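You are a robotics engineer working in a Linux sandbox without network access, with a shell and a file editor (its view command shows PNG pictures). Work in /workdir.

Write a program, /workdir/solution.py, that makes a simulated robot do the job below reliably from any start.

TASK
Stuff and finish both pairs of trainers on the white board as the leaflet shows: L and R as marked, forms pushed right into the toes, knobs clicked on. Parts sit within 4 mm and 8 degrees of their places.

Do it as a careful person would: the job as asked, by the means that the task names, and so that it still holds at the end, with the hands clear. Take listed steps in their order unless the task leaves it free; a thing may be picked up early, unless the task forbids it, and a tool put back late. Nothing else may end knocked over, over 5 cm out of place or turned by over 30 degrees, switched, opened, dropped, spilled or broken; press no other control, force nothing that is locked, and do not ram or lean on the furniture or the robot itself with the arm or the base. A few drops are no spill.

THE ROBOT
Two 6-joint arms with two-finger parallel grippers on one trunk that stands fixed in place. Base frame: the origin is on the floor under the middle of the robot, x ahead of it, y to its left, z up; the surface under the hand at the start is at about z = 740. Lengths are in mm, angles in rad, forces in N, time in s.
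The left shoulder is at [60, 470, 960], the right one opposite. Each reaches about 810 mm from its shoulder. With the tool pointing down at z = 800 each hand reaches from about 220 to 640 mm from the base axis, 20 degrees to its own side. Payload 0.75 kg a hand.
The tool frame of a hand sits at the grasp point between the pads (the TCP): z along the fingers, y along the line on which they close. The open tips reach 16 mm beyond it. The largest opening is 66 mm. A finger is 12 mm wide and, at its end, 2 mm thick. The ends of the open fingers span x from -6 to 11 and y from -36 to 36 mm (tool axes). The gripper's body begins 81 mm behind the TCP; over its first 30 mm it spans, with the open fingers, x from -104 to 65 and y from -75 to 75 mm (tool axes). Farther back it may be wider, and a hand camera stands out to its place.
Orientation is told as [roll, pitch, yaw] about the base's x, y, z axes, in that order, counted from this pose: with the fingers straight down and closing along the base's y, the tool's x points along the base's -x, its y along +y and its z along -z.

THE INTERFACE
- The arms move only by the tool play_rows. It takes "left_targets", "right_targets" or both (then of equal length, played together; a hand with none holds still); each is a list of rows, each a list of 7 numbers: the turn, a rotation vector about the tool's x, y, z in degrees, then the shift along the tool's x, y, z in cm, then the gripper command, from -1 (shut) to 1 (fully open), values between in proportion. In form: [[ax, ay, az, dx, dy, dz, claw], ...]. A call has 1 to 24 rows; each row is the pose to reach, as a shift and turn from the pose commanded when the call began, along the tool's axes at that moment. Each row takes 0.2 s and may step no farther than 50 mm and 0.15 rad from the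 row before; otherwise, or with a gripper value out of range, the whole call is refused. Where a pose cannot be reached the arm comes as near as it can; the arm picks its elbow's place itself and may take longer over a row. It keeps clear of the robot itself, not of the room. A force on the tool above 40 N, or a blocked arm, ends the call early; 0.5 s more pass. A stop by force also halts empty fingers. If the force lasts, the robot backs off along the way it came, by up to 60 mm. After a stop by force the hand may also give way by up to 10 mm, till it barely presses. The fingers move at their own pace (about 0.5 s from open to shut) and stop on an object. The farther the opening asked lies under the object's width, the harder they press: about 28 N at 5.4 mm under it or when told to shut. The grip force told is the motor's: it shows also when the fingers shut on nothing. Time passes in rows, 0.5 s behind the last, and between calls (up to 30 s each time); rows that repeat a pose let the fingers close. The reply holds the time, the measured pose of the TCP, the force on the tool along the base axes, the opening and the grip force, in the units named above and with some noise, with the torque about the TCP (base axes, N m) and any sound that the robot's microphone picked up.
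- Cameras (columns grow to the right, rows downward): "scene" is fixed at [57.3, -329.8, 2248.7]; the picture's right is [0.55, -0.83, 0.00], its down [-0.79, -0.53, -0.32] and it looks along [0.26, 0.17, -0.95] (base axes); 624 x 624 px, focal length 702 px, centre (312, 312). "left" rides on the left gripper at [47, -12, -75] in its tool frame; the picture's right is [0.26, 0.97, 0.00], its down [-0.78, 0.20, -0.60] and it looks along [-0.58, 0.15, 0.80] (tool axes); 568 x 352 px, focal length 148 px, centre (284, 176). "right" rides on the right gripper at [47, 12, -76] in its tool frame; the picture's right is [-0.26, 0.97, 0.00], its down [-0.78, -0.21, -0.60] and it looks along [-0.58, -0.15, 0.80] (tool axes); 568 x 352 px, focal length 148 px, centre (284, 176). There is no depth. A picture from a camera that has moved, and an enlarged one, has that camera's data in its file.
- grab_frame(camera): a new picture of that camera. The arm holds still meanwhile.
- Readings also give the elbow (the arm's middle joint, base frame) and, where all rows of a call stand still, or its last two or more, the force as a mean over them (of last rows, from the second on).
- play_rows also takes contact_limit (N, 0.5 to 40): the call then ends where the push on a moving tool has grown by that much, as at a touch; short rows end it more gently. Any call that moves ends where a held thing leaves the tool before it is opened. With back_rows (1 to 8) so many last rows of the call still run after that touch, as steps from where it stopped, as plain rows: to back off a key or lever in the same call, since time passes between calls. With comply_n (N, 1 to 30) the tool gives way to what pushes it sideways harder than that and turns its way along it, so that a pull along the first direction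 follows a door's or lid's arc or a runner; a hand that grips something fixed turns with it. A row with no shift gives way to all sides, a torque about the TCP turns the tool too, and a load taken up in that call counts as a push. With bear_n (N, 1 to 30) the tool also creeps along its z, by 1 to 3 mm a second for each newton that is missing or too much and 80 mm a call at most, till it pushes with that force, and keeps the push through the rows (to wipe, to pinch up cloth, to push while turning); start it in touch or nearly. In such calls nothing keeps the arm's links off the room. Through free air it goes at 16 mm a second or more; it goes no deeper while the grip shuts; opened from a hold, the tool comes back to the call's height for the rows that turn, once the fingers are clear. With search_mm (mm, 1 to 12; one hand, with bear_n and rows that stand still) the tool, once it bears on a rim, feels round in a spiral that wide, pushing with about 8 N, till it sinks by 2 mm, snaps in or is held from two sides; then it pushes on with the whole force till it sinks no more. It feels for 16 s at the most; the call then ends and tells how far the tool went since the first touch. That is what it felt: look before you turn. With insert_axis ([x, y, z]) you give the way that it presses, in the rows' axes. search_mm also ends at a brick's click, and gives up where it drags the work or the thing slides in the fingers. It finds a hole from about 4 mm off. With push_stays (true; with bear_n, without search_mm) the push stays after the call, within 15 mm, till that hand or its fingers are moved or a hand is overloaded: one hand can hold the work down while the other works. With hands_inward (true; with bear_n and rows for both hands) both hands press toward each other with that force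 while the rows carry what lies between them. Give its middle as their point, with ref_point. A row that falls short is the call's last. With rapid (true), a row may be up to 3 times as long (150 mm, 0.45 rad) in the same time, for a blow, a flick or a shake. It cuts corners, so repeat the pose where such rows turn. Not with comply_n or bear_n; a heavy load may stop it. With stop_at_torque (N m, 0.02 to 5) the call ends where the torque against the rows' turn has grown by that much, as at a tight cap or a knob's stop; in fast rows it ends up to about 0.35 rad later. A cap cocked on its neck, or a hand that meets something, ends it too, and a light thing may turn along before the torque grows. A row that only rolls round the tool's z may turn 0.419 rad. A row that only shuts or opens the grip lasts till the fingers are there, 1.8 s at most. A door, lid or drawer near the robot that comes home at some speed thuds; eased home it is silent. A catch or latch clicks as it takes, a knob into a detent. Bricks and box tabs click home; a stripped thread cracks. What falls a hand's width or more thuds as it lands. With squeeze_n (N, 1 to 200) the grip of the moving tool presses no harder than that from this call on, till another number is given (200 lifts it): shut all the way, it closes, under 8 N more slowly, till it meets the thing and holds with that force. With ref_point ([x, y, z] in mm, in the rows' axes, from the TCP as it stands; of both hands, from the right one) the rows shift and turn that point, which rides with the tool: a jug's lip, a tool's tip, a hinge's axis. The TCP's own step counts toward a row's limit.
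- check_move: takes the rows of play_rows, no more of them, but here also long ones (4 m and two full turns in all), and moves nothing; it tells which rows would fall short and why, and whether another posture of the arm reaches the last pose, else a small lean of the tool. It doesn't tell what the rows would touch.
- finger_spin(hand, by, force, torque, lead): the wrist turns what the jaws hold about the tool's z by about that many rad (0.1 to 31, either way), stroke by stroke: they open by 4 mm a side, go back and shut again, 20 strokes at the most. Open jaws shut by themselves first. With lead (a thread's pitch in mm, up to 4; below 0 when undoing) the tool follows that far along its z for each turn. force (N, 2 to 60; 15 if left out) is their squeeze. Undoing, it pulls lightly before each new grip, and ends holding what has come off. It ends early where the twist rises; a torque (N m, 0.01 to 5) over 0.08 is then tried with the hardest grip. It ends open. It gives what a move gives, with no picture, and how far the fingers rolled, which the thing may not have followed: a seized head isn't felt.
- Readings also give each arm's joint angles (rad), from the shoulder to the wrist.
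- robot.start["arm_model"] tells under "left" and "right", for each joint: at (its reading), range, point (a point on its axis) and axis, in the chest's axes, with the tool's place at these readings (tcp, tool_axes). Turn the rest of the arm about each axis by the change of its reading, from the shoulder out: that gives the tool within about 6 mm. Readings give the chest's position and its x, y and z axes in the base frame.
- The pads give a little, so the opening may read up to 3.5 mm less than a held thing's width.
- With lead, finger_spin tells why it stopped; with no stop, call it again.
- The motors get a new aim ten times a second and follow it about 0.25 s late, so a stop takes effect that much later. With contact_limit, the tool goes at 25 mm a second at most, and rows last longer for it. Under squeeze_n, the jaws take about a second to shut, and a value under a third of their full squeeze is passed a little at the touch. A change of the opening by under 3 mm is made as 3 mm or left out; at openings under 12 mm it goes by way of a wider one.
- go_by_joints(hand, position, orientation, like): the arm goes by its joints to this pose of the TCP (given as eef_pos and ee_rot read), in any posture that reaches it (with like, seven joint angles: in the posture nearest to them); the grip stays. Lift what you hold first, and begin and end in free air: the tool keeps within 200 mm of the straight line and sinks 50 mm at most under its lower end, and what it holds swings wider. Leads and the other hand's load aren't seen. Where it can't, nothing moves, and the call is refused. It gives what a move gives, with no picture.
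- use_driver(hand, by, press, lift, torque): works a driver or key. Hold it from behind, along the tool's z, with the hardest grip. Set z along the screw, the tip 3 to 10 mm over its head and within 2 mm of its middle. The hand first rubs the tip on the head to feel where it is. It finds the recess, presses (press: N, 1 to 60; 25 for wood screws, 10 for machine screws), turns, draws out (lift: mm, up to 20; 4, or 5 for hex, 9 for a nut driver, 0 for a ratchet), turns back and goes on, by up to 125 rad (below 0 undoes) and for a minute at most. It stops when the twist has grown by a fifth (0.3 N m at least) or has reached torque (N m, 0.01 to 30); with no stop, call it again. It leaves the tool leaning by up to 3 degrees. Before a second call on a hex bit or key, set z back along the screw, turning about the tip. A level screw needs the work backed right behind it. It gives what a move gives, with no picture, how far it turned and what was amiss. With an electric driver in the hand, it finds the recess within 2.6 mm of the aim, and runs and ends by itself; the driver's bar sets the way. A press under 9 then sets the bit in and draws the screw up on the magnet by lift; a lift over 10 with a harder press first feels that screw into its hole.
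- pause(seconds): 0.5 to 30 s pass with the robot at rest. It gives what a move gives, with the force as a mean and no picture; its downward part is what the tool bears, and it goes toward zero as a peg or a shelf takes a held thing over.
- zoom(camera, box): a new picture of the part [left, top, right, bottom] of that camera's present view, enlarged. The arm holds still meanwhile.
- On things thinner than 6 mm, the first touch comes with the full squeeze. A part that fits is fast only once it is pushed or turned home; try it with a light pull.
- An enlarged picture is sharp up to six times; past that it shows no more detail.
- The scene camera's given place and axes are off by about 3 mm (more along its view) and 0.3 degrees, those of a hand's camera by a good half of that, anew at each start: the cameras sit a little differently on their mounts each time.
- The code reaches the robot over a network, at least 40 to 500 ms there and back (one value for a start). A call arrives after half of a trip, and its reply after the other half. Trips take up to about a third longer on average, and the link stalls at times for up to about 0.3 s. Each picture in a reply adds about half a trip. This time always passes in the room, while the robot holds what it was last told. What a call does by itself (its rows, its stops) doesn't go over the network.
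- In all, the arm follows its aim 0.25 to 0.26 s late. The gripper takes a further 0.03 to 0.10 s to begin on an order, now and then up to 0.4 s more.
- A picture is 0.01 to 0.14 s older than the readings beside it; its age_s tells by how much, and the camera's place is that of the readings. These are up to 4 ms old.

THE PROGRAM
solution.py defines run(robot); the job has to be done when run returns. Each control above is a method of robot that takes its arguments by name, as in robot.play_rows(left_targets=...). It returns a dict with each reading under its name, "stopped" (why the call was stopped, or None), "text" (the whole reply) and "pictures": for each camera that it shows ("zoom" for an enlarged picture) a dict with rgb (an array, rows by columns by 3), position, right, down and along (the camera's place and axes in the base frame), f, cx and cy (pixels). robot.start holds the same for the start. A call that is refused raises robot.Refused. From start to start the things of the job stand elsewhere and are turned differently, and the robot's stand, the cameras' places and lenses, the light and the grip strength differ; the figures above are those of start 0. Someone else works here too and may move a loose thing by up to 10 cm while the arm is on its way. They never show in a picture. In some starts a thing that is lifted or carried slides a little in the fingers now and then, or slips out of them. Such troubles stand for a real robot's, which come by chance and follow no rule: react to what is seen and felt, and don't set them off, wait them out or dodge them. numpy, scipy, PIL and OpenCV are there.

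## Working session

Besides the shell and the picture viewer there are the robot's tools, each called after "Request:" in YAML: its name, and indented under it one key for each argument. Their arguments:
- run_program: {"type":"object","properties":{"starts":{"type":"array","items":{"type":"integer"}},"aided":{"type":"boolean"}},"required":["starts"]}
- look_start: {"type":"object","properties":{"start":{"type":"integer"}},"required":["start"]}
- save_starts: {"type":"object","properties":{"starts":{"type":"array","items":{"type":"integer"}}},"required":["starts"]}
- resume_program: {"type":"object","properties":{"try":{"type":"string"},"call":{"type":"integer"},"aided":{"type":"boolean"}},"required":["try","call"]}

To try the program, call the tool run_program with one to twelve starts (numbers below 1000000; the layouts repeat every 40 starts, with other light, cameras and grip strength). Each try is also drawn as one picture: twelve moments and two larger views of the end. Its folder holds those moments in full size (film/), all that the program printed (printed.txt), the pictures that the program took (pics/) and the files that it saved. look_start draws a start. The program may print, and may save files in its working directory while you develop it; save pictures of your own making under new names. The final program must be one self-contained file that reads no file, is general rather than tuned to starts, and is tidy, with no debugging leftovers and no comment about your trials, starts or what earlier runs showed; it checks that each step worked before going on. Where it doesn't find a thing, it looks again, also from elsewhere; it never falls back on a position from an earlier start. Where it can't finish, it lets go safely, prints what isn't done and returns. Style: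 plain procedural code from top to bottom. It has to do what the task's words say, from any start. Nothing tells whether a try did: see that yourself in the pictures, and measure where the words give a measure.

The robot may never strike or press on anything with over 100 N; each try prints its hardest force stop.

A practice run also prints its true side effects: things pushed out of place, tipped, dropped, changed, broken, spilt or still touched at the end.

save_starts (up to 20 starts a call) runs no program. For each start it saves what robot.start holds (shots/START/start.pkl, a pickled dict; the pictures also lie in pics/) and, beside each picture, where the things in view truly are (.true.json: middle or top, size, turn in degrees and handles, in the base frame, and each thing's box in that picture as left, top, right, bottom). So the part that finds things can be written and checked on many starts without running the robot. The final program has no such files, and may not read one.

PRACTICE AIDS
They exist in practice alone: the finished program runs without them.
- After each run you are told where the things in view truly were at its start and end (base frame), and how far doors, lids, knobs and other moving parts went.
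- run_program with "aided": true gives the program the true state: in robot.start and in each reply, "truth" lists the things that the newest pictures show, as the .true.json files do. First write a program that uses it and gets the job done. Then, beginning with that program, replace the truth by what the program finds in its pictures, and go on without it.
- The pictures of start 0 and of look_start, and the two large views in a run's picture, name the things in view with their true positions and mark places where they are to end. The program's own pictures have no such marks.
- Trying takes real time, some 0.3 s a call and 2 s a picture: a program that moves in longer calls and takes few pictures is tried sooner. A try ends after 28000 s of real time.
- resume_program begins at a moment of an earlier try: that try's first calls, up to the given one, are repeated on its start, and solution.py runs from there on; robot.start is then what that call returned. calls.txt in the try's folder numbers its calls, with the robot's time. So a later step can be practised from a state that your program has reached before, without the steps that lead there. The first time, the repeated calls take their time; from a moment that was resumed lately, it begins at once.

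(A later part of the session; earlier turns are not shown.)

```bash
cd /workdir; cat src/4_things.py
```

```text
# ---------------------------------------------------------------- the things
# Each kind has a solid (points on its surface) and a model that gives its edges for a view.

POST = np.array([41.4, 0, 77.6])
DISC = pose(ry(0.23), (79.6, 0, 53.9))
LABEL = np.array([-14.2, 0, 71.5])
LACES = (((16, 24, 63.2), (15.9, 14.4, 66.8), (13.8, 1.8, 68.9), (9.3, -14.7, 69.1), (6, -27, 63.9)),
         ((5.9, 27, 63.9), (4.1, 15.7, 68.6), (-0.3, -3.7, 70), (-2.6, -15.3, 69.4), (-4.1, -27, 64.3)),
         ((36.5, 11, 65.2), (30.8, 24.6, 62.4), (25.4, 29.2, 61.2), (14.7, 31.6, 61.4), (4.9, 31.6, 64.2)))
KNOB_ON = 69.2
OUTWARD = {"L": 1, "R": -1}
CARD_IN_STAND = 5.0


def block(low, high, step=2.0):
    return grid(*[np.linspace(a, b, int((b - a) / step) + 2) for a, b in zip(low, high)])


def drum(radius, height, centre=(0, 0, 0), hole=0.0):
    r, a, z = grid(np.linspace(hole, radius, 8), np.arange(48) * np.pi / 24, (0, height)).T
    return np.c_[r * np.cos(a), r * np.sin(a), z] + centre


def shoe_solid():
    stations = [-105, -100, -90, -75, -55, -30, -10, 20, 45, 77, 97, 107, 111]
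    x, u = grid(np.arange(-105, 111.1, 2), np.linspace(-1, 1, 41)).T
    y = u * np.interp(x, stations, [2, 15, 27, 35, 37.5, 35, 33.5, 38, 40, 35, 24, 14, 2])
    z = np.interp(x, stations, [40, 70, 81, 77, 65, 64, 72, 68, 63, 54, 46, 38, 30]) * (1 - 0.4 * u ** 12)
    collar = (x < -18) & (np.minimum((x + 45) / 44, 0) ** 2 + (y / 30) ** 2 < 1)
    return np.vstack([np.c_[x, y, np.where(collar, 19, z)], np.c_[x, y, 0 * z],
                      block((-111, -7, 90), (-96, 7, 94)), drum(10.3, 15.6, POST - [0, 0, 15.6])])


def form_solid():
    stations = [-51, -40, -25, -10, 5, 20, 32, 42, 48, 51]
    x, a = grid(np.r_[np.arange(-51, 44, 2.5), 44:51.1], np.linspace(0, np.pi, 41)).T
    w = np.interp(x, stations, [17.6, 20.9, 25.2, 27.4, 27.5, 25.9, 22.8, 17.4, 10, 1.5])
    h = np.interp(x, stations, [31, 33, 31.5, 28.8, 24.7, 20, 15, 10, 7, 6.5])
    return np.vstack([np.c_[x, (w - 1) * np.sign(np.cos(a)) * abs(np.cos(a)) ** 0.5, 6.3 + (h - 6.3) * np.sin(a) ** 3],
                      np.c_[x, w * np.cos(a), 0 * x], np.c_[x, w * np.sign(np.cos(a)), 0 * x + 5]])


SOLID = {"shoe": shoe_solid(), "form": form_solid(), "knob": np.vstack([drum(13.3, 9.8), drum(12, 11.4)]),
         "ring": drum(13.2, 14, hole=7), "card": block((-1.5, -25, 0), (1.5, 25, 75))}
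STAND = np.vstack([block((-18, -32, 0), (18, 32, 4)), block((-7, -30, 4), (7, 30, 19))]) - [0, 0, CARD_IN_STAND]


def outline(view, T, points, sign=1, channel=LIGHT):
    """The edges where a convex solid ends in a view."""
    uv = pixels(view, apply(T, points))[0].astype(np.float32)
    ring = cv2.convexHull(uv, returnPoints=False)[::-sign, 0]
    ring = np.r_[ring, ring[0]]
    along = np.r_[0, np.cumsum(norm(np.diff(uv[ring], axis=0)))]
    return chain(resample(points[ring], along, np.linspace(0, along[-1], 65)), 1e3, channel)


def unhidden(view, T, edges, solid):
    """The edges that a convex part of the same thing does not cover."""
    hull = cv2.convexHull(pixels(view, apply(T, solid))[0].astype(np.float32))
    return edges[[cv2.pointPolygonTest(hull, tuple(uv), False) < 0 for uv in pixels(view, apply(T, edges[:, :3]))[0]]]


def lace_edges():
    """Both sides of the light laces and of the cord around the tongue."""
    middle = np.vstack([chain(np.array(lace) * [1, side, 1], 9) for lace in LACES for side in (1, -1)])
    across = np.c_[0.6 * np.cross([0, 0, 1], middle[:, 3:6]), np.zeros((len(middle), 4))]
    return np.vstack([middle + across, (middle - across) * [1, 1, 1, -1, -1, -1, 1]])


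SHOE_MARKS = np.vstack([lace_edges(), polygon(rectangle(*LABEL[:2], 3.25, 6), LABEL[2], 2, -1, BLUE)])


def shoe_edges(shoe, view, T):
    aside = {"L": -1.6, "R": 1.6}.get(shoe.side, 0)
    marks = np.vstack([moved(shift(y=aside) @ DISC, circle(np.zeros(3), 10.1, 32, -1)), SHOE_MARKS])
    if shoe.knob:
        knob = SOLID["knob"] + [POST[0], 0, KNOB_ON]
        return np.vstack([unhidden(view, T, marks, 1.15 * knob - 0.15 * POST), outline(view, T, knob, -1)[::2]])
    return np.vstack([unhidden(view, T, marks, drum(12, 16, POST - [0, 0, 16])),
                      circle(POST, 5.86, 24, -1, RED), circle(POST, 2.3, 8, 1, RED)])


def form_edges():
    """The arch of a form's back and its skirts, as they show against a lit insole and against a shaded one."""
    half = np.array([(17.2, 0), (16.3, 3), (13.6, 13), (11.3, 21), (9.1, 26), (6.5, 28.4)])
    arch = chain(np.c_[np.full(12, -49.7), np.r_[half, half[::-1] * [-1, 1]]], 2.0)
    side = np.array([(-49.7, 17.7, 0), (-40, 20.9, 0), (-32, 23.2, 0)])
    skirts = np.vstack([chain(side * [1, -1, 1], 1.3), chain(side[::-1], 1.3)])
    return np.vstack([arch, skirts]), np.vstack([arch[arch[:, 2] < 24] * [1, 1, 1, -1, -1, -1, 1], skirts])


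def form_in(view, shoe):
    """The form's pose in the toe of a shoe, seen from behind; None if it does not show."""
    view.channels[LIGHT] = 60 * np.log(cv2.GaussianBlur(view.rgb[..., 1:].sum(2), (0, 0), 1.2) + 10)
    poses, found = shoe.pose @ shift(*grid(np.arange(20, 54), np.arange(-8, 9), [19]).T), []
    for edges in form_edges():
        T = poses[rate(view, edges, poses, 2).argmax()]
        fit = align([view], lambda *_: edges, T, [1e-4, 1e-4, 0.08, 3, 3, 0.01], (9, 7, 5, 4, 4), apply(T, [-50, 0, 0]))
        found.append((rate(view, edges, fit.pose[None], 2)[0] * fits(fit), inv(shoe.pose) @ fit.pose))
    contrast, T = max(found, key=lambda f: f[0])
    return T if contrast > 0 else None


def edges_of(thing, view, T):
    if thing.kind == "shoe":
        return shoe_edges(thing, view, T)
    if thing.kind == "knob":
        if fineness(view, T[:3, 3]) < 3:
            return circle([0, 0, 11.3], 12.4, 48, -1)
        top = circle([0, 0, 11.3], 12.0, 48, -1)
        near = top[:, :2] @ apply(inv(T), view.place[:3, 3])[:2] > 0
        return np.vstack([outline(view, T, SOLID["knob"], -1), top[near]])
    if thing.kind == "card":
        edges = outline(view, T, grid((-1.5, 1.5), (-25, 25), (0, 75)), -1, WARM)
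        return edges[apply(T, edges[:, :3])[:, 2] > ground(T[:3, 3]) + 22]
    if thing.colour == "orange":
        edges = outline(view, T, SOLID["ring"], -1, WARM)
        return np.vstack([edges[edges[:, 2] > 13], circle([0, 0, 14], 4.8, 16, 1, WARM)])
    return outline(view, T, SOLID[thing.kind])


def new_thing(kind, T, colour=None, knob=False):
    return SimpleNamespace(kind=kind, pose=T, colour=colour, side=None, knob=knob, placed=False, misses=[], resets=0)


def known(kind, colour=None, side=None):
    return [t for t in S.things if t.kind == kind and colour in (None, t.colour) and side in (None, t.side)]


def lacking(kind, colour=None):
    """Whether there is one more such thing than is known."""
    fitted = {"form": len(S.stuffed), "knob": len(S.knobbed)}.get(kind, 0)
    return len(known(kind, colour)) + fitted < (1 if colour else {"ring": 2, "card": 1}.get(kind, 4))


def add_thing(view, thing):
    S.things.append(thing)
    hide(view, solid_of(thing))


def forget(thing):
    S.things = [other for other in S.things if other is not thing]


def name_of(thing):
    return " ".join(word for word in (thing.colour, thing.side, thing.kind) if word)


def slot_pose():
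    return S.board @ shift(SLOT, 0, BOARD_TOP)


def card_in_mouth(tip, back):
    """The card in the mouth of the slot, tipped about a lower corner and leaning back by so many degrees."""
    side, depth = np.copysign(1, tip), min(12 - 0.4 * abs(tip), 2 + 60 / max(back, 1))
    corner = S.board @ shift(SLOT + depth * np.tan(back * DEG) / 2, 0.1 * tip - 25 * side, SLOT_TOP - depth)
    return corner @ pose(rx(tip * DEG) @ ry(-back * DEG)) @ shift(y=25 * side)


def in_stand(thing):
    return thing.kind == "card" and norm((thing.pose - slot_pose())[:2, 3]) > 25


def solid_of(thing):
    """The thing's surface in the base frame, with a shoe's knob or the card's stand."""
    parts = [SOLID[thing.kind]] + [SOLID["knob"] + [POST[0], 0, KNOB_ON]] * thing.knob + [STAND] * int(in_stand(thing))
    return apply(thing.pose, np.vstack(parts))


# ---------------------------------------------------------------- finding things

def fineness(view, p):
    """Pixels to a mm at a point."""
    return view.f / max(pixels(view, p)[1], 20)


def search(view, thing, radius, turn):
    """The thing's best rough pose within a radius and a turn of the pose that it is taken to have."""
    step = max(radius / 6, 1.0)
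    steps = np.arange(-radius, radius + 0.1, step)
    slides = shift(*grid(steps, steps).T)
    pivot = apply(thing.pose, POST * (thing.kind == "shoe"))
    blur, found = int(np.clip(0.7 * step * fineness(view, pivot), 1.5, 8)), []
    for yaw in np.linspace(-turn, turn, 2 * int(turn / (0.05 if thing.kind == "shoe" else 0.1)) + 1):
        T = nudge(np.r_[0, 0, yaw, 0, 0, 0], pivot) @ thing.pose
        rating = rate(view, edges_of(thing, view, T), slides @ T, blur)
        found.append((rating.max(), slides[rating.argmax()] @ T))
    return max(found, key=lambda f: f[0])[1]


def refine(views, thing, T, tilt=0.001, rise=0.1, slide=5.0):
    """Fit the thing's edges from a rough pose."""
    pivot = apply(T, POST * (thing.kind == "shoe"))
    first = np.clip(3.5 * fineness(views[0], pivot), 4, 16)
    last = max(first / 3.5, 4 if thing.kind == "knob" else 2)
    turn = 1e-4 if thing.kind in ("knob", "ring") else 0.1
    return align(views, lambda view, T: edges_of(thing, view, T), T, [tilt, tilt, turn, slide, slide, rise],
                 np.round(np.geomspace(first, last, 5)), pivot)


def fits(fit):
    return fit.share > 0.55 and fit.met >= 22


def match_shoe(view, shoe, T, tilt, rise):
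    """The shoe's best fit from a rough pose. One that fits badly may ride on a rim."""
    first = refine([view], shoe, T, tilt, rise)
    found = [(first.met, first)]
    for roll in (0, -7, 7) if 0.25 < first.share < 0.7 else ():
        T = first.pose @ shift(*POST) @ pose(rx(roll * DEG)) @ shift(*-POST)
        for _ in range(5):
            fit = refine([view], shoe, T, 0.15, 8)
            found.append((fit.met * (0.85 if roll else 1), fit))
            T = fit.pose
    return max(found, key=lambda f: f[0])[1]


def match_card(view, card, radius, turn):
    """The card's best fit. It can lean in its stand and in the slot, and hang in the mouth of the slot."""
    if in_stand(card):
        upright = flat(*card.pose[:2, 3], heading(card.pose), ground(card.pose[:3, 3]) + CARD_IN_STAND)
        down, starts = search(view, new_thing("card", upright), radius, turn), []
    else:
        down, starts = slot_pose(), [card.pose, *[card_in_mouth(*way) for way in grid((-12, -4, 4, 12), (10, 20, 30))]]
    starts += [down @ pose(ry(lean * DEG)) for lean in (0, -4.5, 4.5)]
    return max((refine([view], card, T, 0.05, 2) for T in starts), key=lambda fit: fit.met)


def locate(view, thing, radius):
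    """Correct a thing's pose from a view. A shoe's marks tell whether it is tilted or rides on a rim."""
    shoe, turn = thing.kind == "shoe", 0.02 * radius * (thing.kind not in ("knob", "ring"))
    if thing.kind == "card":
        fit = match_card(view, thing, radius, turn)
    else:
        rough = search(view, thing, radius, turn)
        fit = match_shoe(view, thing, rough, 0.05, 4) if shoe else refine([view], thing, rough, 0.004, 0.3)
    if fits(fit) and (thing.kind == "card" or shoe and not sits_level(fit.pose)):
        thing.pose = fit.pose
    elif fits(fit):
        level = flat(*fit.pose[:2, 3], heading(fit.pose), ground(fit.pose[:3, 3]) if shoe else thing.pose[2, 3])
        thing.pose = refine([view], thing, level, 1e-4, 0.01).pose
    return fits(fit)


def sits_level(T):
    return T[2, 2] > np.cos(1.5 * DEG) and abs(T[2, 3] - ground(T[:3, 3])) < 2.2


def colours_at(view, points):
    uv, depth = pixels(view, points)
    u, v = np.clip(uv, 0, view.size - 1).round().astype(int).T
    return view.rgb[v, u][in_view(view, uv, depth)]


def shades(rgb, table):
    """How much each pixel has of the colours that tell the things apart, from 0 to 1."""
    r, g, b = np.moveaxis(rgb / table + 0.03, -1, 0)
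    warm, reddish = (r - b) / (r + b), (r - g) / (r + g)
    levels = dict(black=-1.25 * np.log(np.maximum(r, b)) * (g < 1.5 * r), orange=np.minimum(warm - 0.2, reddish - 0.14) / 0.08 * (r > 0.5),
                  yellow=np.minimum(warm - 0.2, 0.17 - reddish) / 0.08 * (r > 0.4), red=(reddish - 0.1) / 0.25,
                  blue=((b - g) / (b + g) - 0.08) / 0.15, white=0.4 + 0.6 * np.log(np.minimum(g, b)))
    return {name: np.clip(level, 0, 1) for name, level in levels.items()}


def table_colour(view):
    points = apply(S.board, grid(np.arange(-225, 120, 10), np.arange(-560, 561, 10), [0]))
    rgb = colours_at(view, points[(abs(points - S.board[:3, 3])[:, :2] > [135, 210]).any(1)])
    grey = rgb[np.ptp(rgb, axis=1) < 0.3 * rgb.max(1)]
    return np.percentile(grey, 70, axis=0) if len(grey) else np.full(3, 128.0)


def round_mean(level, inner, outer):
    r = norm(grid(np.arange(-outer, outer + 1), np.arange(-outer, outer + 1))).reshape(2 * outer + 1, -1)
    ring = ((r >= inner) & (r <= outer)).astype(np.float32)
    return cv2.filter2D(level.astype(np.float32), -1, ring / ring.sum())


def seeds(view, table, height, colour, inside, outside, least):
    """Places on the table where a ring of a colour at some height stands out from the ring around it, best first."""
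    rgb, valid, points = from_above(view, S.board @ shift(30, 0, height), (270, 620), 1.0)
    level = shades(rgb, table)[colour] * valid
    score = round_mean(level, *inside) - round_mean(level, *outside)
    peaks = (score > least) & (score == cv2.dilate(score, np.ones((25, 25)))) & valid
    kept = []
    for p in points[peaks][np.argsort(-score[peaks])]:
        if len(kept) < 12 and all(norm(p - other) > 18 for other in kept):
            kept.append(p)
    return kept


def ground(p):
    """The height on which a small thing would lie at a place."""
    x, y, _ = apply(inv(S.board), p)
    in_bay = np.hypot(max(abs(x) - 68, 0), min(abs(y - np.array(BAY_Y)))) < 42
    return TABLE + (0 if abs(x) > 128 or abs(y) > 202 else BAY_FLOOR if in_bay else BOARD_TOP)


def on_ground(view, seed, height):
    """Slide a seed along its ray to that height over the ground, and give the ground there."""
    eye = view.place[:3, 3]
    z = ground(eye + (seed - eye) * (eye[2] - TABLE - BAY_FLOOR - height) / (eye[2] - seed[2]))
    return *(eye + (seed - eye) * (eye[2] - z - height) / (eye[2] - seed[2]))[:2], z


def share_of(view, table, colour, points):
    rgb = colours_at(view, points)
    return shades(rgb, table)[colour].mean() if len(rgb) else 0.0


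def read_side(view, T):
    """The letter on a shoe's disc, or None if it is not clear."""
    scores = {}
    for side, aside in (("L", -1.6), ("R", 1.6)):
        rgb, _, _ = from_above(view, T @ shift(y=aside) @ DISC, (8, 8), 0.25)
        drawing = np.ones((53, 53), np.float32)
        for i, xy in enumerate(GLYPH[side]):
            cv2.fillPoly(drawing, [np.round(26 - 1.32 * xy[:, ::-1]).astype(np.int32)], i)
        drawing = cv2.GaussianBlur(drawing, (0, 0), 2)[:, 4:-4]
        scores[side] = cv2.matchTemplate(np.ascontiguousarray(rgb[..., 1]), drawing, cv2.TM_CCOEFF_NORMED).max()
    return max(scores, key=scores.get) if abs(scores["L"] - scores["R"]) > 0.15 else None


def find_shoes(view, table, knob):
    """Add the shoes that show in a view, by the red top of the post or by the knob on it."""
    spot = ("white", (0, 10), (15, 18), 0.25) if knob else ("red", (3, 5), (7, 9), 0.3)
    for seed in seeds(view, table, POST[2], *spot):
        x, y, z = on_ground(view, seed, POST[2])
        poses = flat(x, y, np.arange(90) * np.pi / 45, z) @ shift(-POST[0])
        marks = np.array([share_of(view, table, "white", apply(T @ DISC, drum(9, 0)[-96::4]))
                          + share_of(view, table, "blue", apply(T, LABEL + block((-2, -4, 0), (2, 4, 0)))) for T in poses])
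        peaks = np.flatnonzero(marks == maximum_filter1d(marks, 11, mode="wrap"))
        found = []
        for k in peaks[np.argsort(-marks[peaks])[:3]]:
            shoe = new_thing("shoe", poses[k], knob=knob)
            found.append(match_shoe(view, shoe, search(view, shoe, *((12, 0.25) if knob else (3, 0.1))), 0.01, 1))
        fit = max(found, key=lambda fit: fit.met)
        if fit.share > 0.6 and fit.met > 35:
            vamp = apply(fit.pose, grid((58, 64, 70), (-18, -14, 14, 18), [54]))
            shoe.colour = "orange" if share_of(view, table, "orange", vamp) > 0.6 else "black"
            shoe.side = read_side(view, fit.pose)
            shoe.pose = refine([view], shoe, fit.pose, 0.01, 1).pose
            if shoe.side and not known("shoe", shoe.colour, shoe.side):
                add_thing(view, shoe)


# kind, colour, height of the spot, rings inside and outside, least contrast, search radius and turn
SPOTS = (("card", "yellow", 50, (0, 8), (40, 42), 0.1, 30, np.pi / 2),
         ("form", "black", 15, (0, 22), (58, 60), 0.3, 24, np.pi),
         ("ring", "orange", 8, (6, 11), (22, 24), 0.4, 8, 0),
         ("ring", "black", 8, (6, 11), (22, 24), 0.2, 8, 0),
         ("knob", "white", 11.5, (0, 10), (14, 16), 0.06, 4, 0))


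def looks_right(view, table, thing, fit, colour):
    """Whether a fitted thing shows its edges and its colour."""
    points = SOLID[thing.kind] * [0.8, 0.8, 1]
    top = apply(fit.pose, points[points[:, 2] > 0.7 * points[:, 2].max() - 15 * (thing.kind == "form")])
    share = share_of(view, table, colour, top)
    edges = edges_of(thing, view, fit.pose)
    contrast = rate(view, edges, fit.pose[None], 2)[0] * len(edges) / max(fit.shown, 1)
    return fits(fit) and share > (0.3 if colour in ("white", "black") else 0.5) and (colour != "white" or contrast > 19)


def find_loose(view):
    """Add the things that are lacking and show in a view."""
    table = table_colour(view)
    for thing in S.things:
        hide(view, solid_of(thing))
    for knob in (False, True):
        if lacking("shoe") and (S.knobbed or not knob):
            find_shoes(view, table, knob)
    for points in fixtures():
        hide(view, points)
    for kind, colour, height, inside, outside, least, radius, turn in SPOTS:
        own_colour = colour if kind == "ring" else None
        for seed in seeds(view, table, height, colour, inside, outside, least) if lacking(kind, own_colour) else []:
            if not lacking(kind, own_colour) or not in_view(view, *pixels(view, seed)):
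                continue
            x, y, z = on_ground(view, seed, height)
            thing = new_thing(kind, flat(x, y, 0, z + CARD_IN_STAND * (kind == "card")), own_colour)
            fit = refine([view], thing, search(view, thing, radius, turn))
            if kind == "form":
                thing.pose = fit.pose @ pose(rz(np.pi))
                fit = max(fit, refine([view], thing, search(view, thing, 12, 0.2)), key=lambda f: f.met)
            if kind == "card" and not fits(fit):
                thing.pose = fit.pose
                fit = match_card(view, thing, 8, 0.2)
            if looks_right(view, table, thing, fit, colour):
                thing.pose = fit.pose
                add_thing(view, thing)


def fixtures():
    """The leaflet, the slot and the bays' colour patches, which are not to be taken for loose things."""
    return [apply(S.board, points) for points in (
        np.vstack([grid([135], (-320, 320), [0]), grid((260, 360), (-320, 320), (0, 290))]),
        grid((110, 128), (-32, 32), (16, 32)), *[grid((-60, -8), (y - 16, y + 16), [FLOOR]) for y in BAY_Y])]
```

```bash
cd /workdir; cat t118.py; grep -n "FORM_HOME\|FORM_AHEAD\|FIRST_PUSH" -n src/*; sed -n '/^def push_steps/,/^def /p' src/6_plan.py
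```

```text
exec(open('/workdir/off.py').read())
import re,os,time
def load():
    out=[]
    for f in sorted(glob.glob('runs/07[89]_*/log.txt')+glob.glob('runs/080_*/log.txt')):
        d=f[:-8]
        for l in open(f):
            m=re.match(r'\[(\d+)\]\s+RESULT seen (\S+)',l)
            if not m: continue
            t=re.search(r'form \[\s*(\S+)\s+(\S+)\s.*yaw (\S+)',l)
            out.append(dict(p='%s/v%04d_arch.pkl'%(d,int(m[1])),old=None if m[2]=='False' else np.array([float(x) for x in m[2].split(',')]),true=t and np.array([float(x) for x in t.groups()])))
    return out
half = np.array([(17.2, 0), (16.3, 3), (13.6, 13), (11.3, 21), (9.1, 26), (6.5, 28.4)])
ARCH = chain(np.c_[np.full(12, -49.7), np.r_[half, half[::-1] * [-1, 1]]], 2.0)
side = np.array([(-49.7, 17.7, 0), (-40, 20.9, 0), (-32, 23.2, 0)])
SK = np.vstack([chain(side * [1, -1, 1], 1.3), chain(side[::-1], 1.3)])
def responses(view,L,edges,poses,b):
    uv, depth = pixels(view, apply_each(poses, edges[:, :3]))
    t = pixels(view, apply_each(poses, edges[:, :3] + 0.2 * edges[:, 3:6]))[0] - uv
    n = np.stack([-t[..., 1], t[..., 0]], -1) * b / (norm(t)[..., None] + 1e-9)
    z=np.zeros(len(edges),int)
    a,c,m=sample(L,z,uv+n),sample(L,z,uv-n),sample(L,z,uv)
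    return a-c,m-np.maximum(a,c),in_view(view,uv,depth)
def poses_of(shoe,g):
    x,y,yaw=g.T
    return shoe.pose@flat(x-49.7,y,yaw*DEG,19)@shift(49.7)
def est(view,shoe,P):
    L=60*np.log(cv2.GaussianBlur(view.rgb[...,1:].sum(2),(0,0),P['blur'])+10)[None]
    def score(g):
        T=poses_of(shoe,g); s,r,v=responses(view,L,ARCH,T,P['b']); s2,r2,v2=responses(view,L,SK,T,P['b'])
        return (np.log1p(np.maximum(abs(s)*P['ws'],r*P['wr'])/P['cap'])*v).mean(1)+P['k']*(np.log1p(abs(s2)/P['cap'])*v2).mean(1)
    g=grid(np.arange(30,53,.7),np.arange(-10,10.1,.7),(-4,0,4)); sc=score(g); best=g[sc.argmax()]; med=np.median(sc)
    g=best+grid(np.arange(-1,1.1,.25),np.arange(-1,1.1,.25),np.arange(-4,4.1,.7)); sc=score(g); best=g[sc.argmax()]
    F=inv(shoe.pose)@poses_of(shoe,best[None])[0]
    return np.r_[F[0,3],F[1,3],heading(F)/DEG,sc.max(),med]
if __name__=='__main__':
    D=[d for d in load() if d['true'] is not None or d['old'] is None]
    for d in D: d['v']=getview(d['p'])
    for P in eval(sys.argv[1]):
        t0=time.time(); R=np.array([est(d['v'],d['v'].thing,P) for d in D])
        k=[i for i,d in enumerate(D) if d['true'] is not None]; E=R[k,:3]-np.array([D[i]['true'] for i in k]); bad=(abs(E[:,:2]).max(1)>2.5)
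        print(P,len(k),'bad',bad.sum(),'mean',E[~bad].mean(0),'sd',E[~bad].std(0),'%.2fs'%((time.time()-t0)/len(D)),flush=True)
        if len(sys.argv)>2:
            for i,d in enumerate(D):
                if d['old'] is None or (i in k and bad[k.index(i)]): print('  ',d['p'][9:-9],R[i],d['old'],d['true'])
    k=[d for d in D if d['true'] is not None and d['old'] is not None]; E=np.array([d['old']-d['true'] for d in k]); print('old',len(k),E.mean(0),E.std(0),(abs(E[:,:2]).max(1)>2.5).sum())
src/6_plan.py:256:FIRST_PUSH, FULL_PUSH = (-18, -11.5, 2), (-18, -7.5, 2)
src/6_plan.py:257:FORM_HOME, FORM_AHEAD, FORM_GAIN = 45.4, 61.0, 1.65
src/8_job.py:208:    meet, depth, drift = S.pushes.get(bay, FIRST_PUSH)
src/8_job.py:223:    felt, form = FORM_AHEAD + FORM_GAIN * deepest, look_into(shoe)
src/8_job.py:224:    short = FORM_HOME - (felt if form is None else min(form[0, 3], felt + 6))
def push_steps(meet, depth, drift):
    """The push that meets the form at x = meet, goes on to x = depth and bears aside by drift on the way."""
    x = np.interp(range(5), (0, 2, 4), (-21.5, meet, depth))
    z, lean = (np.interp(x, TONGUE_ARC[:, 0], column) for column in TONGUE_ARC.T[1:])
    arc = np.c_[x, drift * np.array([-0.3, -0.3, -0.3, 0.2, 0.7]), z, lean]
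    eased = arc[-1] + (-3.5, -0.4 * drift, 2, 0)
    return [(-44, 0, 90, 20), (-44, 0, 60, 20), (-44, 0, 41, 20), (-27, 1, 39, 20), (-32, 0, 39, 20), (-32, 0, 25, 18),
            *arc, eased, arc[-1] + (-0.5, 0, 0.5, 1), eased, (-35, 0, 48, 22)]


def finger_path(side, steps, aside, yaw):
```

```bash
cd /workdir; cat src/6_plan.py; cat ed.py; cat t119.py
```

```text
# ---------------------------------------------------------------- grips
# A grip is the hand's pose in the frame of the thing.

HOVER = 55.0
TABLE_EDGE = -232.0


def pinch(x, z, toward, lean):
    """Fingers closing level about an upright axis at x, with their lowest corner at height z."""
    s = np.sin(lean)
    return flat(x, 0, toward, z) @ shift(10 * s, 0, 5 * abs(s)) @ tool((0, 0, 0), 0.0, lean) @ inv(TIP)


def grip_set(poses, costs, widths, opening, parting=None, finishing=None):
    """Grips with their costs, the widths that the fingers may read, and their opening before and after.

    Only the first few (finishing) can bring the thing to its goal.
    """
    return SimpleNamespace(poses=poses, costs=costs, widths=widths, opening=opening, parting=parting or opening,
                           finishing=finishing or len(poses))


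def grips_of(thing):
    if thing.kind == "form":
        lean, roll = grid((40, 47, 54), (0, 180)).T
        from_behind = tool((6.5, 0, 7), 0.0, lean * DEG, roll * DEG) @ inv(TIP)
        upright = pinch(4, 4, *grid((0, 180), (0, 20)).T * DEG)
        costs = np.r_[(lean - 40) / 14 + roll / 180, np.full(len(upright), 0.2)]
        return grip_set(np.r_[from_behind, upright], costs, (49, 59), 66, finishing=len(from_behind))
    if thing.kind == "card":
        face, lean, skew = grid((0, 180), (25, *range(32, 61, 4)), (0, -6, 6, -12, 12, -17, 17)).T * DEG
        s = np.sin(skew)
        poses = pose(rz(face) @ ry(-lean) @ rx(skew) @ DOWN, (0, 0, 71.5)) @ shift(-2, -4 * s, 25 * abs(s) - 11)
        costs = (lean - 0.7) ** 2 + (6 / np.tan(lean) ** 2 + 8) * skew ** 2 + 2 * (abs(skew) > 15 * DEG)
        return grip_set(poses, costs, (43, 55), 66, 58)
    toward, lean = grid(np.arange(0, 360, 15), (-35, -20, 0, 12, 24, 30, 35, 40, 46, 54)).T * DEG
    costs = 2 * (lean - 0.2) ** 2
    if thing.kind == "ring":
        return grip_set(pinch(0, 8, toward, lean), costs, (22.5, 28.5), 35, 30)
    if thing.kind == "knob":
        return grip_set(pinch(0, 1.5, toward, lean), costs, (22.5, 28.5), 35)
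    if thing.knob:
        return grip_set(pinch(POST[0], KNOB_ON + 0.5, toward, lean), costs, (22.5, 28.5), 35)
    return grip_set(pinch(POST[0], 68, toward, lean), costs, (16, 22.5), 33)


def stand_grips():
    """Grips on the card's stand, the fingers reaching down on both sides of the card."""
    toward, lean = grid((90, 270), (-20, -10, 0, 12, 24, 35)).T * DEG
    return grip_set(pinch(0, 2, toward, lean), 2 * lean ** 2, (10, 18), 34)


# ---------------------------------------------------------------- places
# A place is the path of a thing's poses from free air to where it is let go, and what using it costs.

def place(path, cost=0.0):
    return SimpleNamespace(path=np.array(path), cost=cost)


def from_over(T, cost=0.0, height=HOVER):
    return place([shift(z=height) @ T, T], cost)


def bay_pose(bay):
    return S.board @ flat(3.3, BAY_Y[bay], 0.0, BAY_FLOOR)


def form_places(shoe):
    """Nose down into the collar, then forward and rising under the tongue; rolled if the arm needs that to reach."""
    x, z, pitch = np.array([(-78, 125, 45), (-78, 96, 45), (-67, 78, 45), (-60, 73, 45), (-52, 73, 40), (-41, 75, 36),
                            (-15, 73, 35)]).T
    return [place(shoe.pose @ shift(x, -14 * roll, z + 12 * abs(roll)) @ pose(rx(roll) @ ry(pitch * DEG)), 8 * abs(roll))
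            for roll in np.array([0, -7, 7]) * DEG]


def knob_places(shoe):
    return [from_over(shoe.pose @ flat(POST[0], 0, yaw, KNOB_ON), height=30) for yaw in np.arange(24) * np.pi / 12]


def ring_places(colour):
    """Down the peg, or only part of the way where the hand has no room."""
    return [from_over(S.board @ flat(*PEGS[colour], yaw, z), (z - 18) / 10, 54 - z)
            for z, yaw in grid((18, 26, 31), np.arange(24) * np.pi / 12)]


def card_places():
    """Into the slot; where the arm falls short of that, tipped and leaning back with one corner in first."""
    tips = np.array([4, 7, 10, 12, 14, 16])
    places = []
    for face, tip, back in grid((0, 180), np.r_[0, tips, -tips], range(0, 22, 3)):
        T = card_in_mouth(tip, back) @ pose(rz(face * DEG))
        rise = TABLE + SLOT_TOP + 16 - apply(T, SOLID["card"])[:, 2].min()
        places.append(from_over(T, (abs(tip) / 7.5) ** 3 + (back / 11) ** 3 + 0.05 * (abs(tip) + back), rise))
    return places


def stand_poses(card, T):
    """Free poses on the table for the card in its stand, too near to pose T to be out of place."""
    turn, x, y = grid((0, -23, 23), (0, -14, 14), (-36, 36)).T
    poses = flat(T[0, 3] + x, T[1, 3] + y, heading(T) + turn * DEG, TABLE + CARD_IN_STAND)
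    footprint = apply_each(poses, STAND[::5])
    free = room_without(card)[cells_of(footprint)][..., 3].max(1) < TABLE + 1
    return poses[free & (apply(inv(S.board), footprint)[..., 0].min(1) > TABLE_EDGE)]


def resting_places(thing, room, goal):
    """Free places where a thing can be set down to be taken anew, none of them its goal."""
    if thing.kind == "card":
        return []
    turns = np.arange(0, 360, 30) if thing.kind in ("shoe", "form") else [0]
    spots = [(*spot, 0) for spot in grid((-203, -185, -167, -130, -90, -45, 10, 65, 120), np.arange(-550, 551, 50), turns)]
    if thing.kind == "shoe":
        spots += list(grid([3.3], BAY_Y, (0, 180), [BAY_FLOOR]))
        spots += list(grid((-35, 0, 35), BAY_Y, (60, 90, 120, -60, -90, -120), [BOARD_TOP]))
    x, y, yaw, z = np.array(spots).T
    on_board = flat(x, y, yaw * DEG, z)
    poses, points = S.board @ on_board, SOLID[thing.kind][::11]
    footprint = apply_each(on_board, points)
    free = room[cells_of(apply_each(poses, points))][..., 4].max(1) < TABLE + 1 + BOARD_TOP * (z > 0)
    free &= (footprint[..., 0].min(1) > TABLE_EDGE) & (abs(footprint[..., 1]).max(1) < 590)
    free &= (apart(poses, goal) > 20) | (abs(wrap(heading(poses) - heading(goal))) > 0.5)
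    return [from_over(T, apart(T, thing.pose) / 600 + 0.5 * (T[2, 3] > TABLE + 12)) for T in poses[free]]


# ---------------------------------------------------------------- planning

REGRIP = 3.0


def strain(hand, paths):
    """What it costs an arm to follow paths (along the first axis): more near its limits, endless beyond them."""
    q = joints_for(hand, paths)
    slack = np.minimum(q - LOW - [0, 0, 0.06, 0, 0.08, 0], HIGH - q - [0.04, 0.008, 0.04, 0.04, 0.04, 0.04]).min(0)
    cramped = (q[..., 2] > 2.65).any(0)
    cost = np.sum([1, 3, 3, 1, 2, 1] * np.clip(1 - slack / [0.1, 0.16, 0.4, 0.2, 0.25, 0.2], 0, 1) ** 2, -1)
    return np.where((slack > 0).all(-1) & ~cramped & (np.ptp(q, axis=0) < 1.2).all(-1), cost, np.inf)


def crowding(gap):
    return np.where(gap < -0.1, np.inf, np.clip(10 - gap, 0, 10) ** 2 / 20 + 8 * (gap < 2.4))


def path_costs(hand, room, paths, opening):
    costs = strain(hand, paths)
    k = np.flatnonzero(np.isfinite(costs))
    costs[k] += crowding(hand_clearance(room, hand, paths[:, k], opening).min(0))
    return costs


def cheapest_legs(costs, ends):
    """The cheapest way from place 0 to a place with a finite end cost, as its cost and up to four (from, to, hold)."""
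    to_go, steps = ends, []
    for _ in range(4):
        onward = costs + to_go[:, None]
        through = costs + onward.min(0) + REGRIP
        hold, better = through.argmin(1), through.min(1) < to_go
        steps.append((better, hold, onward.argmin(0)[hold]))
        to_go = np.minimum(to_go, through.min(1))
    legs, here = [], 0
    for better, hold, to in steps[::-1]:
        if better[here]:
            legs.append((here, to[here], hold[here]))
            here = to[here]
    return to_go[0], legs


def plan(thing, goals, host=None, grips=None):
    """The first leg of the best way to get a thing to one of its goals, or None.

    A hold is a hand with a grip; one that has missed the thing costs more.
    The host is the thing that it goes into, which the fingers may come close to.
    """
    grips, room = grips or grips_of(thing), room_without(thing)
    inner_room = room if host is None else room_without(thing, host)
    hands = np.repeat(list(SIDE), len(grips.costs))
    held, cargo = np.tile(grips.poses, (2, 1, 1)), SOLID[thing.kind][::7]
    places, costs, checked = [], [], set()

    def add(more):
        for spot in more:
            paths = spot.path[:, None] @ grips.poses
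            places.append(spot)
            costs.append(np.concatenate([strain(hand, paths) + (grips.costs + spot.cost) / 2 for hand in SIDE]))

    def check(i):
        checked.add(i)
        around, opening = (inner_room, grips.parting) if 0 < i <= len(goals) else (room, grips.opening)
        for hand in SIDE:
            k = np.flatnonzero(np.isfinite(costs[i]) & (hands == hand))
            gaps = hand_clearance(around, hand, places[i].path[1:, None] @ held[k], opening)
            costs[i][k] += crowding(gaps.min(0))

    def way(a, b, k):
        ends = [joints_for(hands[k], places[i].path[0] @ held[k]) for i in (a, b)]
        return route(hands[k], *ends, room, grips.widths[1], apply(inv(held[k]), cargo), thing.kind == "shoe")

    def best():
        for _ in range(300):
            ends = np.array([spot.cost / 2 if 0 < i <= len(goals) else np.inf for i, spot in enumerate(places)])
            cost, legs = cheapest_legs(np.array(costs), ends)
            fresh = {i for leg in legs for i in leg[:2]} - checked
            for i in fresh:
                check(i)
            if not fresh:
                blocked = [leg for leg in legs if way(*leg) is None]
                if not blocked:
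                    return cost, legs
                costs[blocked[0][1]][blocked[0][2]] = np.inf
        return np.inf, []

    add([from_over(thing.pose), *goals])
    for hand, T in thing.misses:
        costs[0] += 3 * ((hands == hand) & (norm(rotvec(inv(T) @ thing.pose @ held)) < 0.3))
    for cost in costs[1:]:
        cost.reshape(2, -1)[:, grips.finishing:] = np.inf
    cost, legs = best()
    if cost > 2 * REGRIP:
        add(resting_places(thing, room, goals[0].path[-1]))
        cost, legs = best()
    if not legs:
        return None
    _, to, k = legs[0]
    return SimpleNamespace(thing=thing, cost=cost, hand=str(hands[k]), grip=held[k], grips=grips, path=places[to].path,
                           last=len(legs) == 1)


def cost_with(card, T, thing, places):
    """What it would cost the arms to bring a thing to one of its places if the card stood at pose T."""
    now, card.pose = card.pose, T
    leg = plan(thing, places)
    card.pose = now
    return np.inf if leg is None else leg.cost


def plan_nudge(card):
    """The cost, the hand and its poses that best push the card upright where it leans back in the slot."""
    x, y, _ = apply(inv(S.board) @ card.pose, [0, 0, 66])
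    short, toward, lean = grid(range(3, 14, 2), (25, 30, 35, 40), (48, 52, 56)).T
    room, found = room_without(card), []
    for hand, side in SIDE.items():
        fingers = tool((0, y - 18 * side, 88), side * toward * DEG, lean * DEG) @ inv(TIP)
        paths = S.board @ np.array([shift(x - 14, 0, 45) @ fingers, shift(x - 14, 0, 8) @ fingers, shift(SLOT - short) @ fingers])
        costs = path_costs(hand, room, paths, 0) + short
        found.append((costs.min(), hand, paths[:, costs.argmin()]))
    return min(found, key=lambda f: f[0])


# Paths of the shut fingertips in a shoe: x, y toward the little toe, z and forward lean in degrees.
# A stroke presses on the form and drags it. The push goes in behind it and lifts the tongue as it follows.
# Both bear toward the little toe, whose wall guides the form to the middle.
STROKES = [((-55, 0, 125, lean), (-59, 0, 58, lean), (-59, 0, 41, lean), (-30, 1, 45, lean), (-35, 0, 64, lean + 5),
            (-56, 0, 40, lean), (-49, 0, 37, lean + 3), (-42, 1, 36, 15), (-34, 2, 36, 18), (-27, 3, 36, 20)) for lean in (10, 1)]
TONGUE_ARC = np.array([(-21.5, 24, 22), (-18, 28, 26), (-14, 33, 30), (-10.5, 38, 34), (-7.5, 42, 37), (-3, 43, 38)])
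FIRST_PUSH, FULL_PUSH = (-18, -11.5, 2), (-18, -7.5, 2)
FORM_HOME, FORM_AHEAD, FORM_GAIN = 45.4, 61.0, 1.65


def push_steps(meet, depth, drift):
    """The push that meets the form at x = meet, goes on to x = depth and bears aside by drift on the way."""
    x = np.interp(range(5), (0, 2, 4), (-21.5, meet, depth))
    z, lean = (np.interp(x, TONGUE_ARC[:, 0], column) for column in TONGUE_ARC.T[1:])
    arc = np.c_[x, drift * np.array([-0.3, -0.3, -0.3, 0.2, 0.7]), z, lean]
    eased = arc[-1] + (-3.5, -0.4 * drift, 2, 0)
    return [(-44, 0, 90, 20), (-44, 0, 60, 20), (-44, 0, 41, 20), (-27, 1, 39, 20), (-32, 0, 39, 20), (-32, 0, 25, 18),
            *arc, eased, arc[-1] + (-0.5, 0, 0.5, 1), eased, (-35, 0, 48, 22)]


def finger_path(side, steps, aside, yaw):
    """The hand's poses in a shoe for a path of the fingertips, leaning aside and turned about the collar."""
    x, y, z, lean = np.array(steps, float).T
    turned = shift(x - 12, y * OUTWARD[side], 56) @ pose(rz(yaw) @ rx(aside)) @ shift(12, 0, (z - 56) / np.cos(aside))
    return turned @ tool((0, 0, 0), 0.0, lean * DEG, np.pi) @ inv(TIP)


def plan_fingers(shoe, choices):
    """The cost, the hand and its poses in the shoe that best follow one of the paths."""
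    ways = grid(range(len(choices)), np.arange(-24, 25, 6) * DEG, np.arange(-21, 22, 7) * DEG)
    paths = np.stack([finger_path(shoe.side, choices[int(i)], aside, yaw) for i, aside, yaw in ways], 1)
    room, found = room_without(shoe), []
    for hand in SIDE:
        costs = path_costs(hand, room, shoe.pose @ paths, 0) + ways[:, 0] + 20 * ways[:, 1] ** 2 + 15 * ways[:, 2] ** 2
        found.append((costs.min(), hand, paths[:, costs.argmin()]))
    return min(found, key=lambda f: f[0])


def stuffing_cost(shoe, T):
    """What it would cost the arms to stuff a shoe that stood at pose T; endless if the fingers must lean far aside.

    The bays are served from the left, so the forms on that side have to be used up first.
    """
    forms = [form for form in known("form") if form.pose[1, 3] > S.board[1, 3]] or known("form")
    now, shoe.pose = shoe.pose, T
    fingers = plan_fingers(shoe, STROKES)[0] + plan_fingers(shoe, [push_steps(*FULL_PUSH)])[0]
    legs = [plan(form, form_places(shoe), shoe) for form in forms if fingers < 4]
    shoe.pose = now
    return 4 * fingers + min([leg.cost for leg in legs if leg is not None], default=np.inf)


def work_places(shoe):
    """Free places beside the board, the toe against its edge, for a shoe that cannot be stuffed in its bay."""
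    x, side = grid((-60, -20, 20, 60), (-1, 1)).T
    poses, body = S.board @ flat(x, 313 * side, -side * np.pi / 2, 0), SOLID["shoe"][::11]
    free = room_without(shoe)[cells_of(apply_each(poses, body[body[:, 0] < 95]))][..., 4].max(1) < TABLE + 1
    return [from_over(T, stuffing_cost(shoe, T)) for T in poses[free]]
def sub(p,a,b,n=1):
    p='/workdir/'+p; s=open(p).read(); assert s.count(a)>=1,(p,a); assert n!=1 or s.count(a)==1,(p,a,s.count(a)); open(p,'w').write(s.replace(a,b))
def cut(p,a,b,new):
    p='/workdir/'+p; s=open(p).read(); i=s.index(a); j=s.index(b,i); open(p,'w').write(s[:i]+new+s[j:])
A,V,T,R,P,G,J=['src/%s.py'%n for n in ('2_arm','3_vision','4_things','5_room','6_plan','7_go','8_job')]
exec(open('/workdir/t118.py').read().split("if __name__")[0])
def steps_at(view, edges, poses, blur):
    if blur not in view.blurred:
        view.blurred[blur] = np.stack([cv2.GaussianBlur(c, (0, 0), blur) for c in view.channels])
    uv, depth = pixels(view, apply_each(poses, edges[:, :3]))
    t = pixels(view, apply_each(poses, edges[:, :3] + 0.2 * edges[:, 3:6]))[0] - uv
    n = np.stack([-t[..., 1], t[..., 0]], -1) * blur / (norm(t)[..., None] + 1e-9)
    step = sample(view.blurred[blur], edges[:, 6], uv + n) - sample(view.blurred[blur], edges[:, 6], uv - n)
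    return step * in_view(view, uv, depth)
ED=np.vstack([ARCH,SK])
def est(view,shoe,P):
    view.blurred={}
    view.channels[LIGHT] = 60 * np.log(cv2.GaussianBlur(view.rgb[..., 1:].sum(2), (0, 0), P['blur']) + 10)
    poses=poses_of(shoe,grid(np.arange(30,53,.7),np.arange(-10,10.1,.7),(-4,0,4)))
    st=steps_at(view,ED,poses,P['b']); sc=np.log1p(abs(st)/P['cap']).mean(1); k=sc.argmax(); T=poses[k]
    edges=ED.copy(); edges[:,3:6]*=np.where(st[k]<0,-1,1)[:,None]
    fit = align([view], lambda *_: edges, T, [1e-4, 1e-4, 0.08, 3, 3, 0.01], P['r'], apply(T, [-50, 0, 0]))
    F=inv(shoe.pose)@fit.pose
    return np.r_[F[0,3],F[1,3],heading(F)/DEG,fit.share,sc.max(),sc.max()/np.median(sc)]
exec("if __name__"+open('/workdir/t118.py').read().split("if __name__")[1])
```

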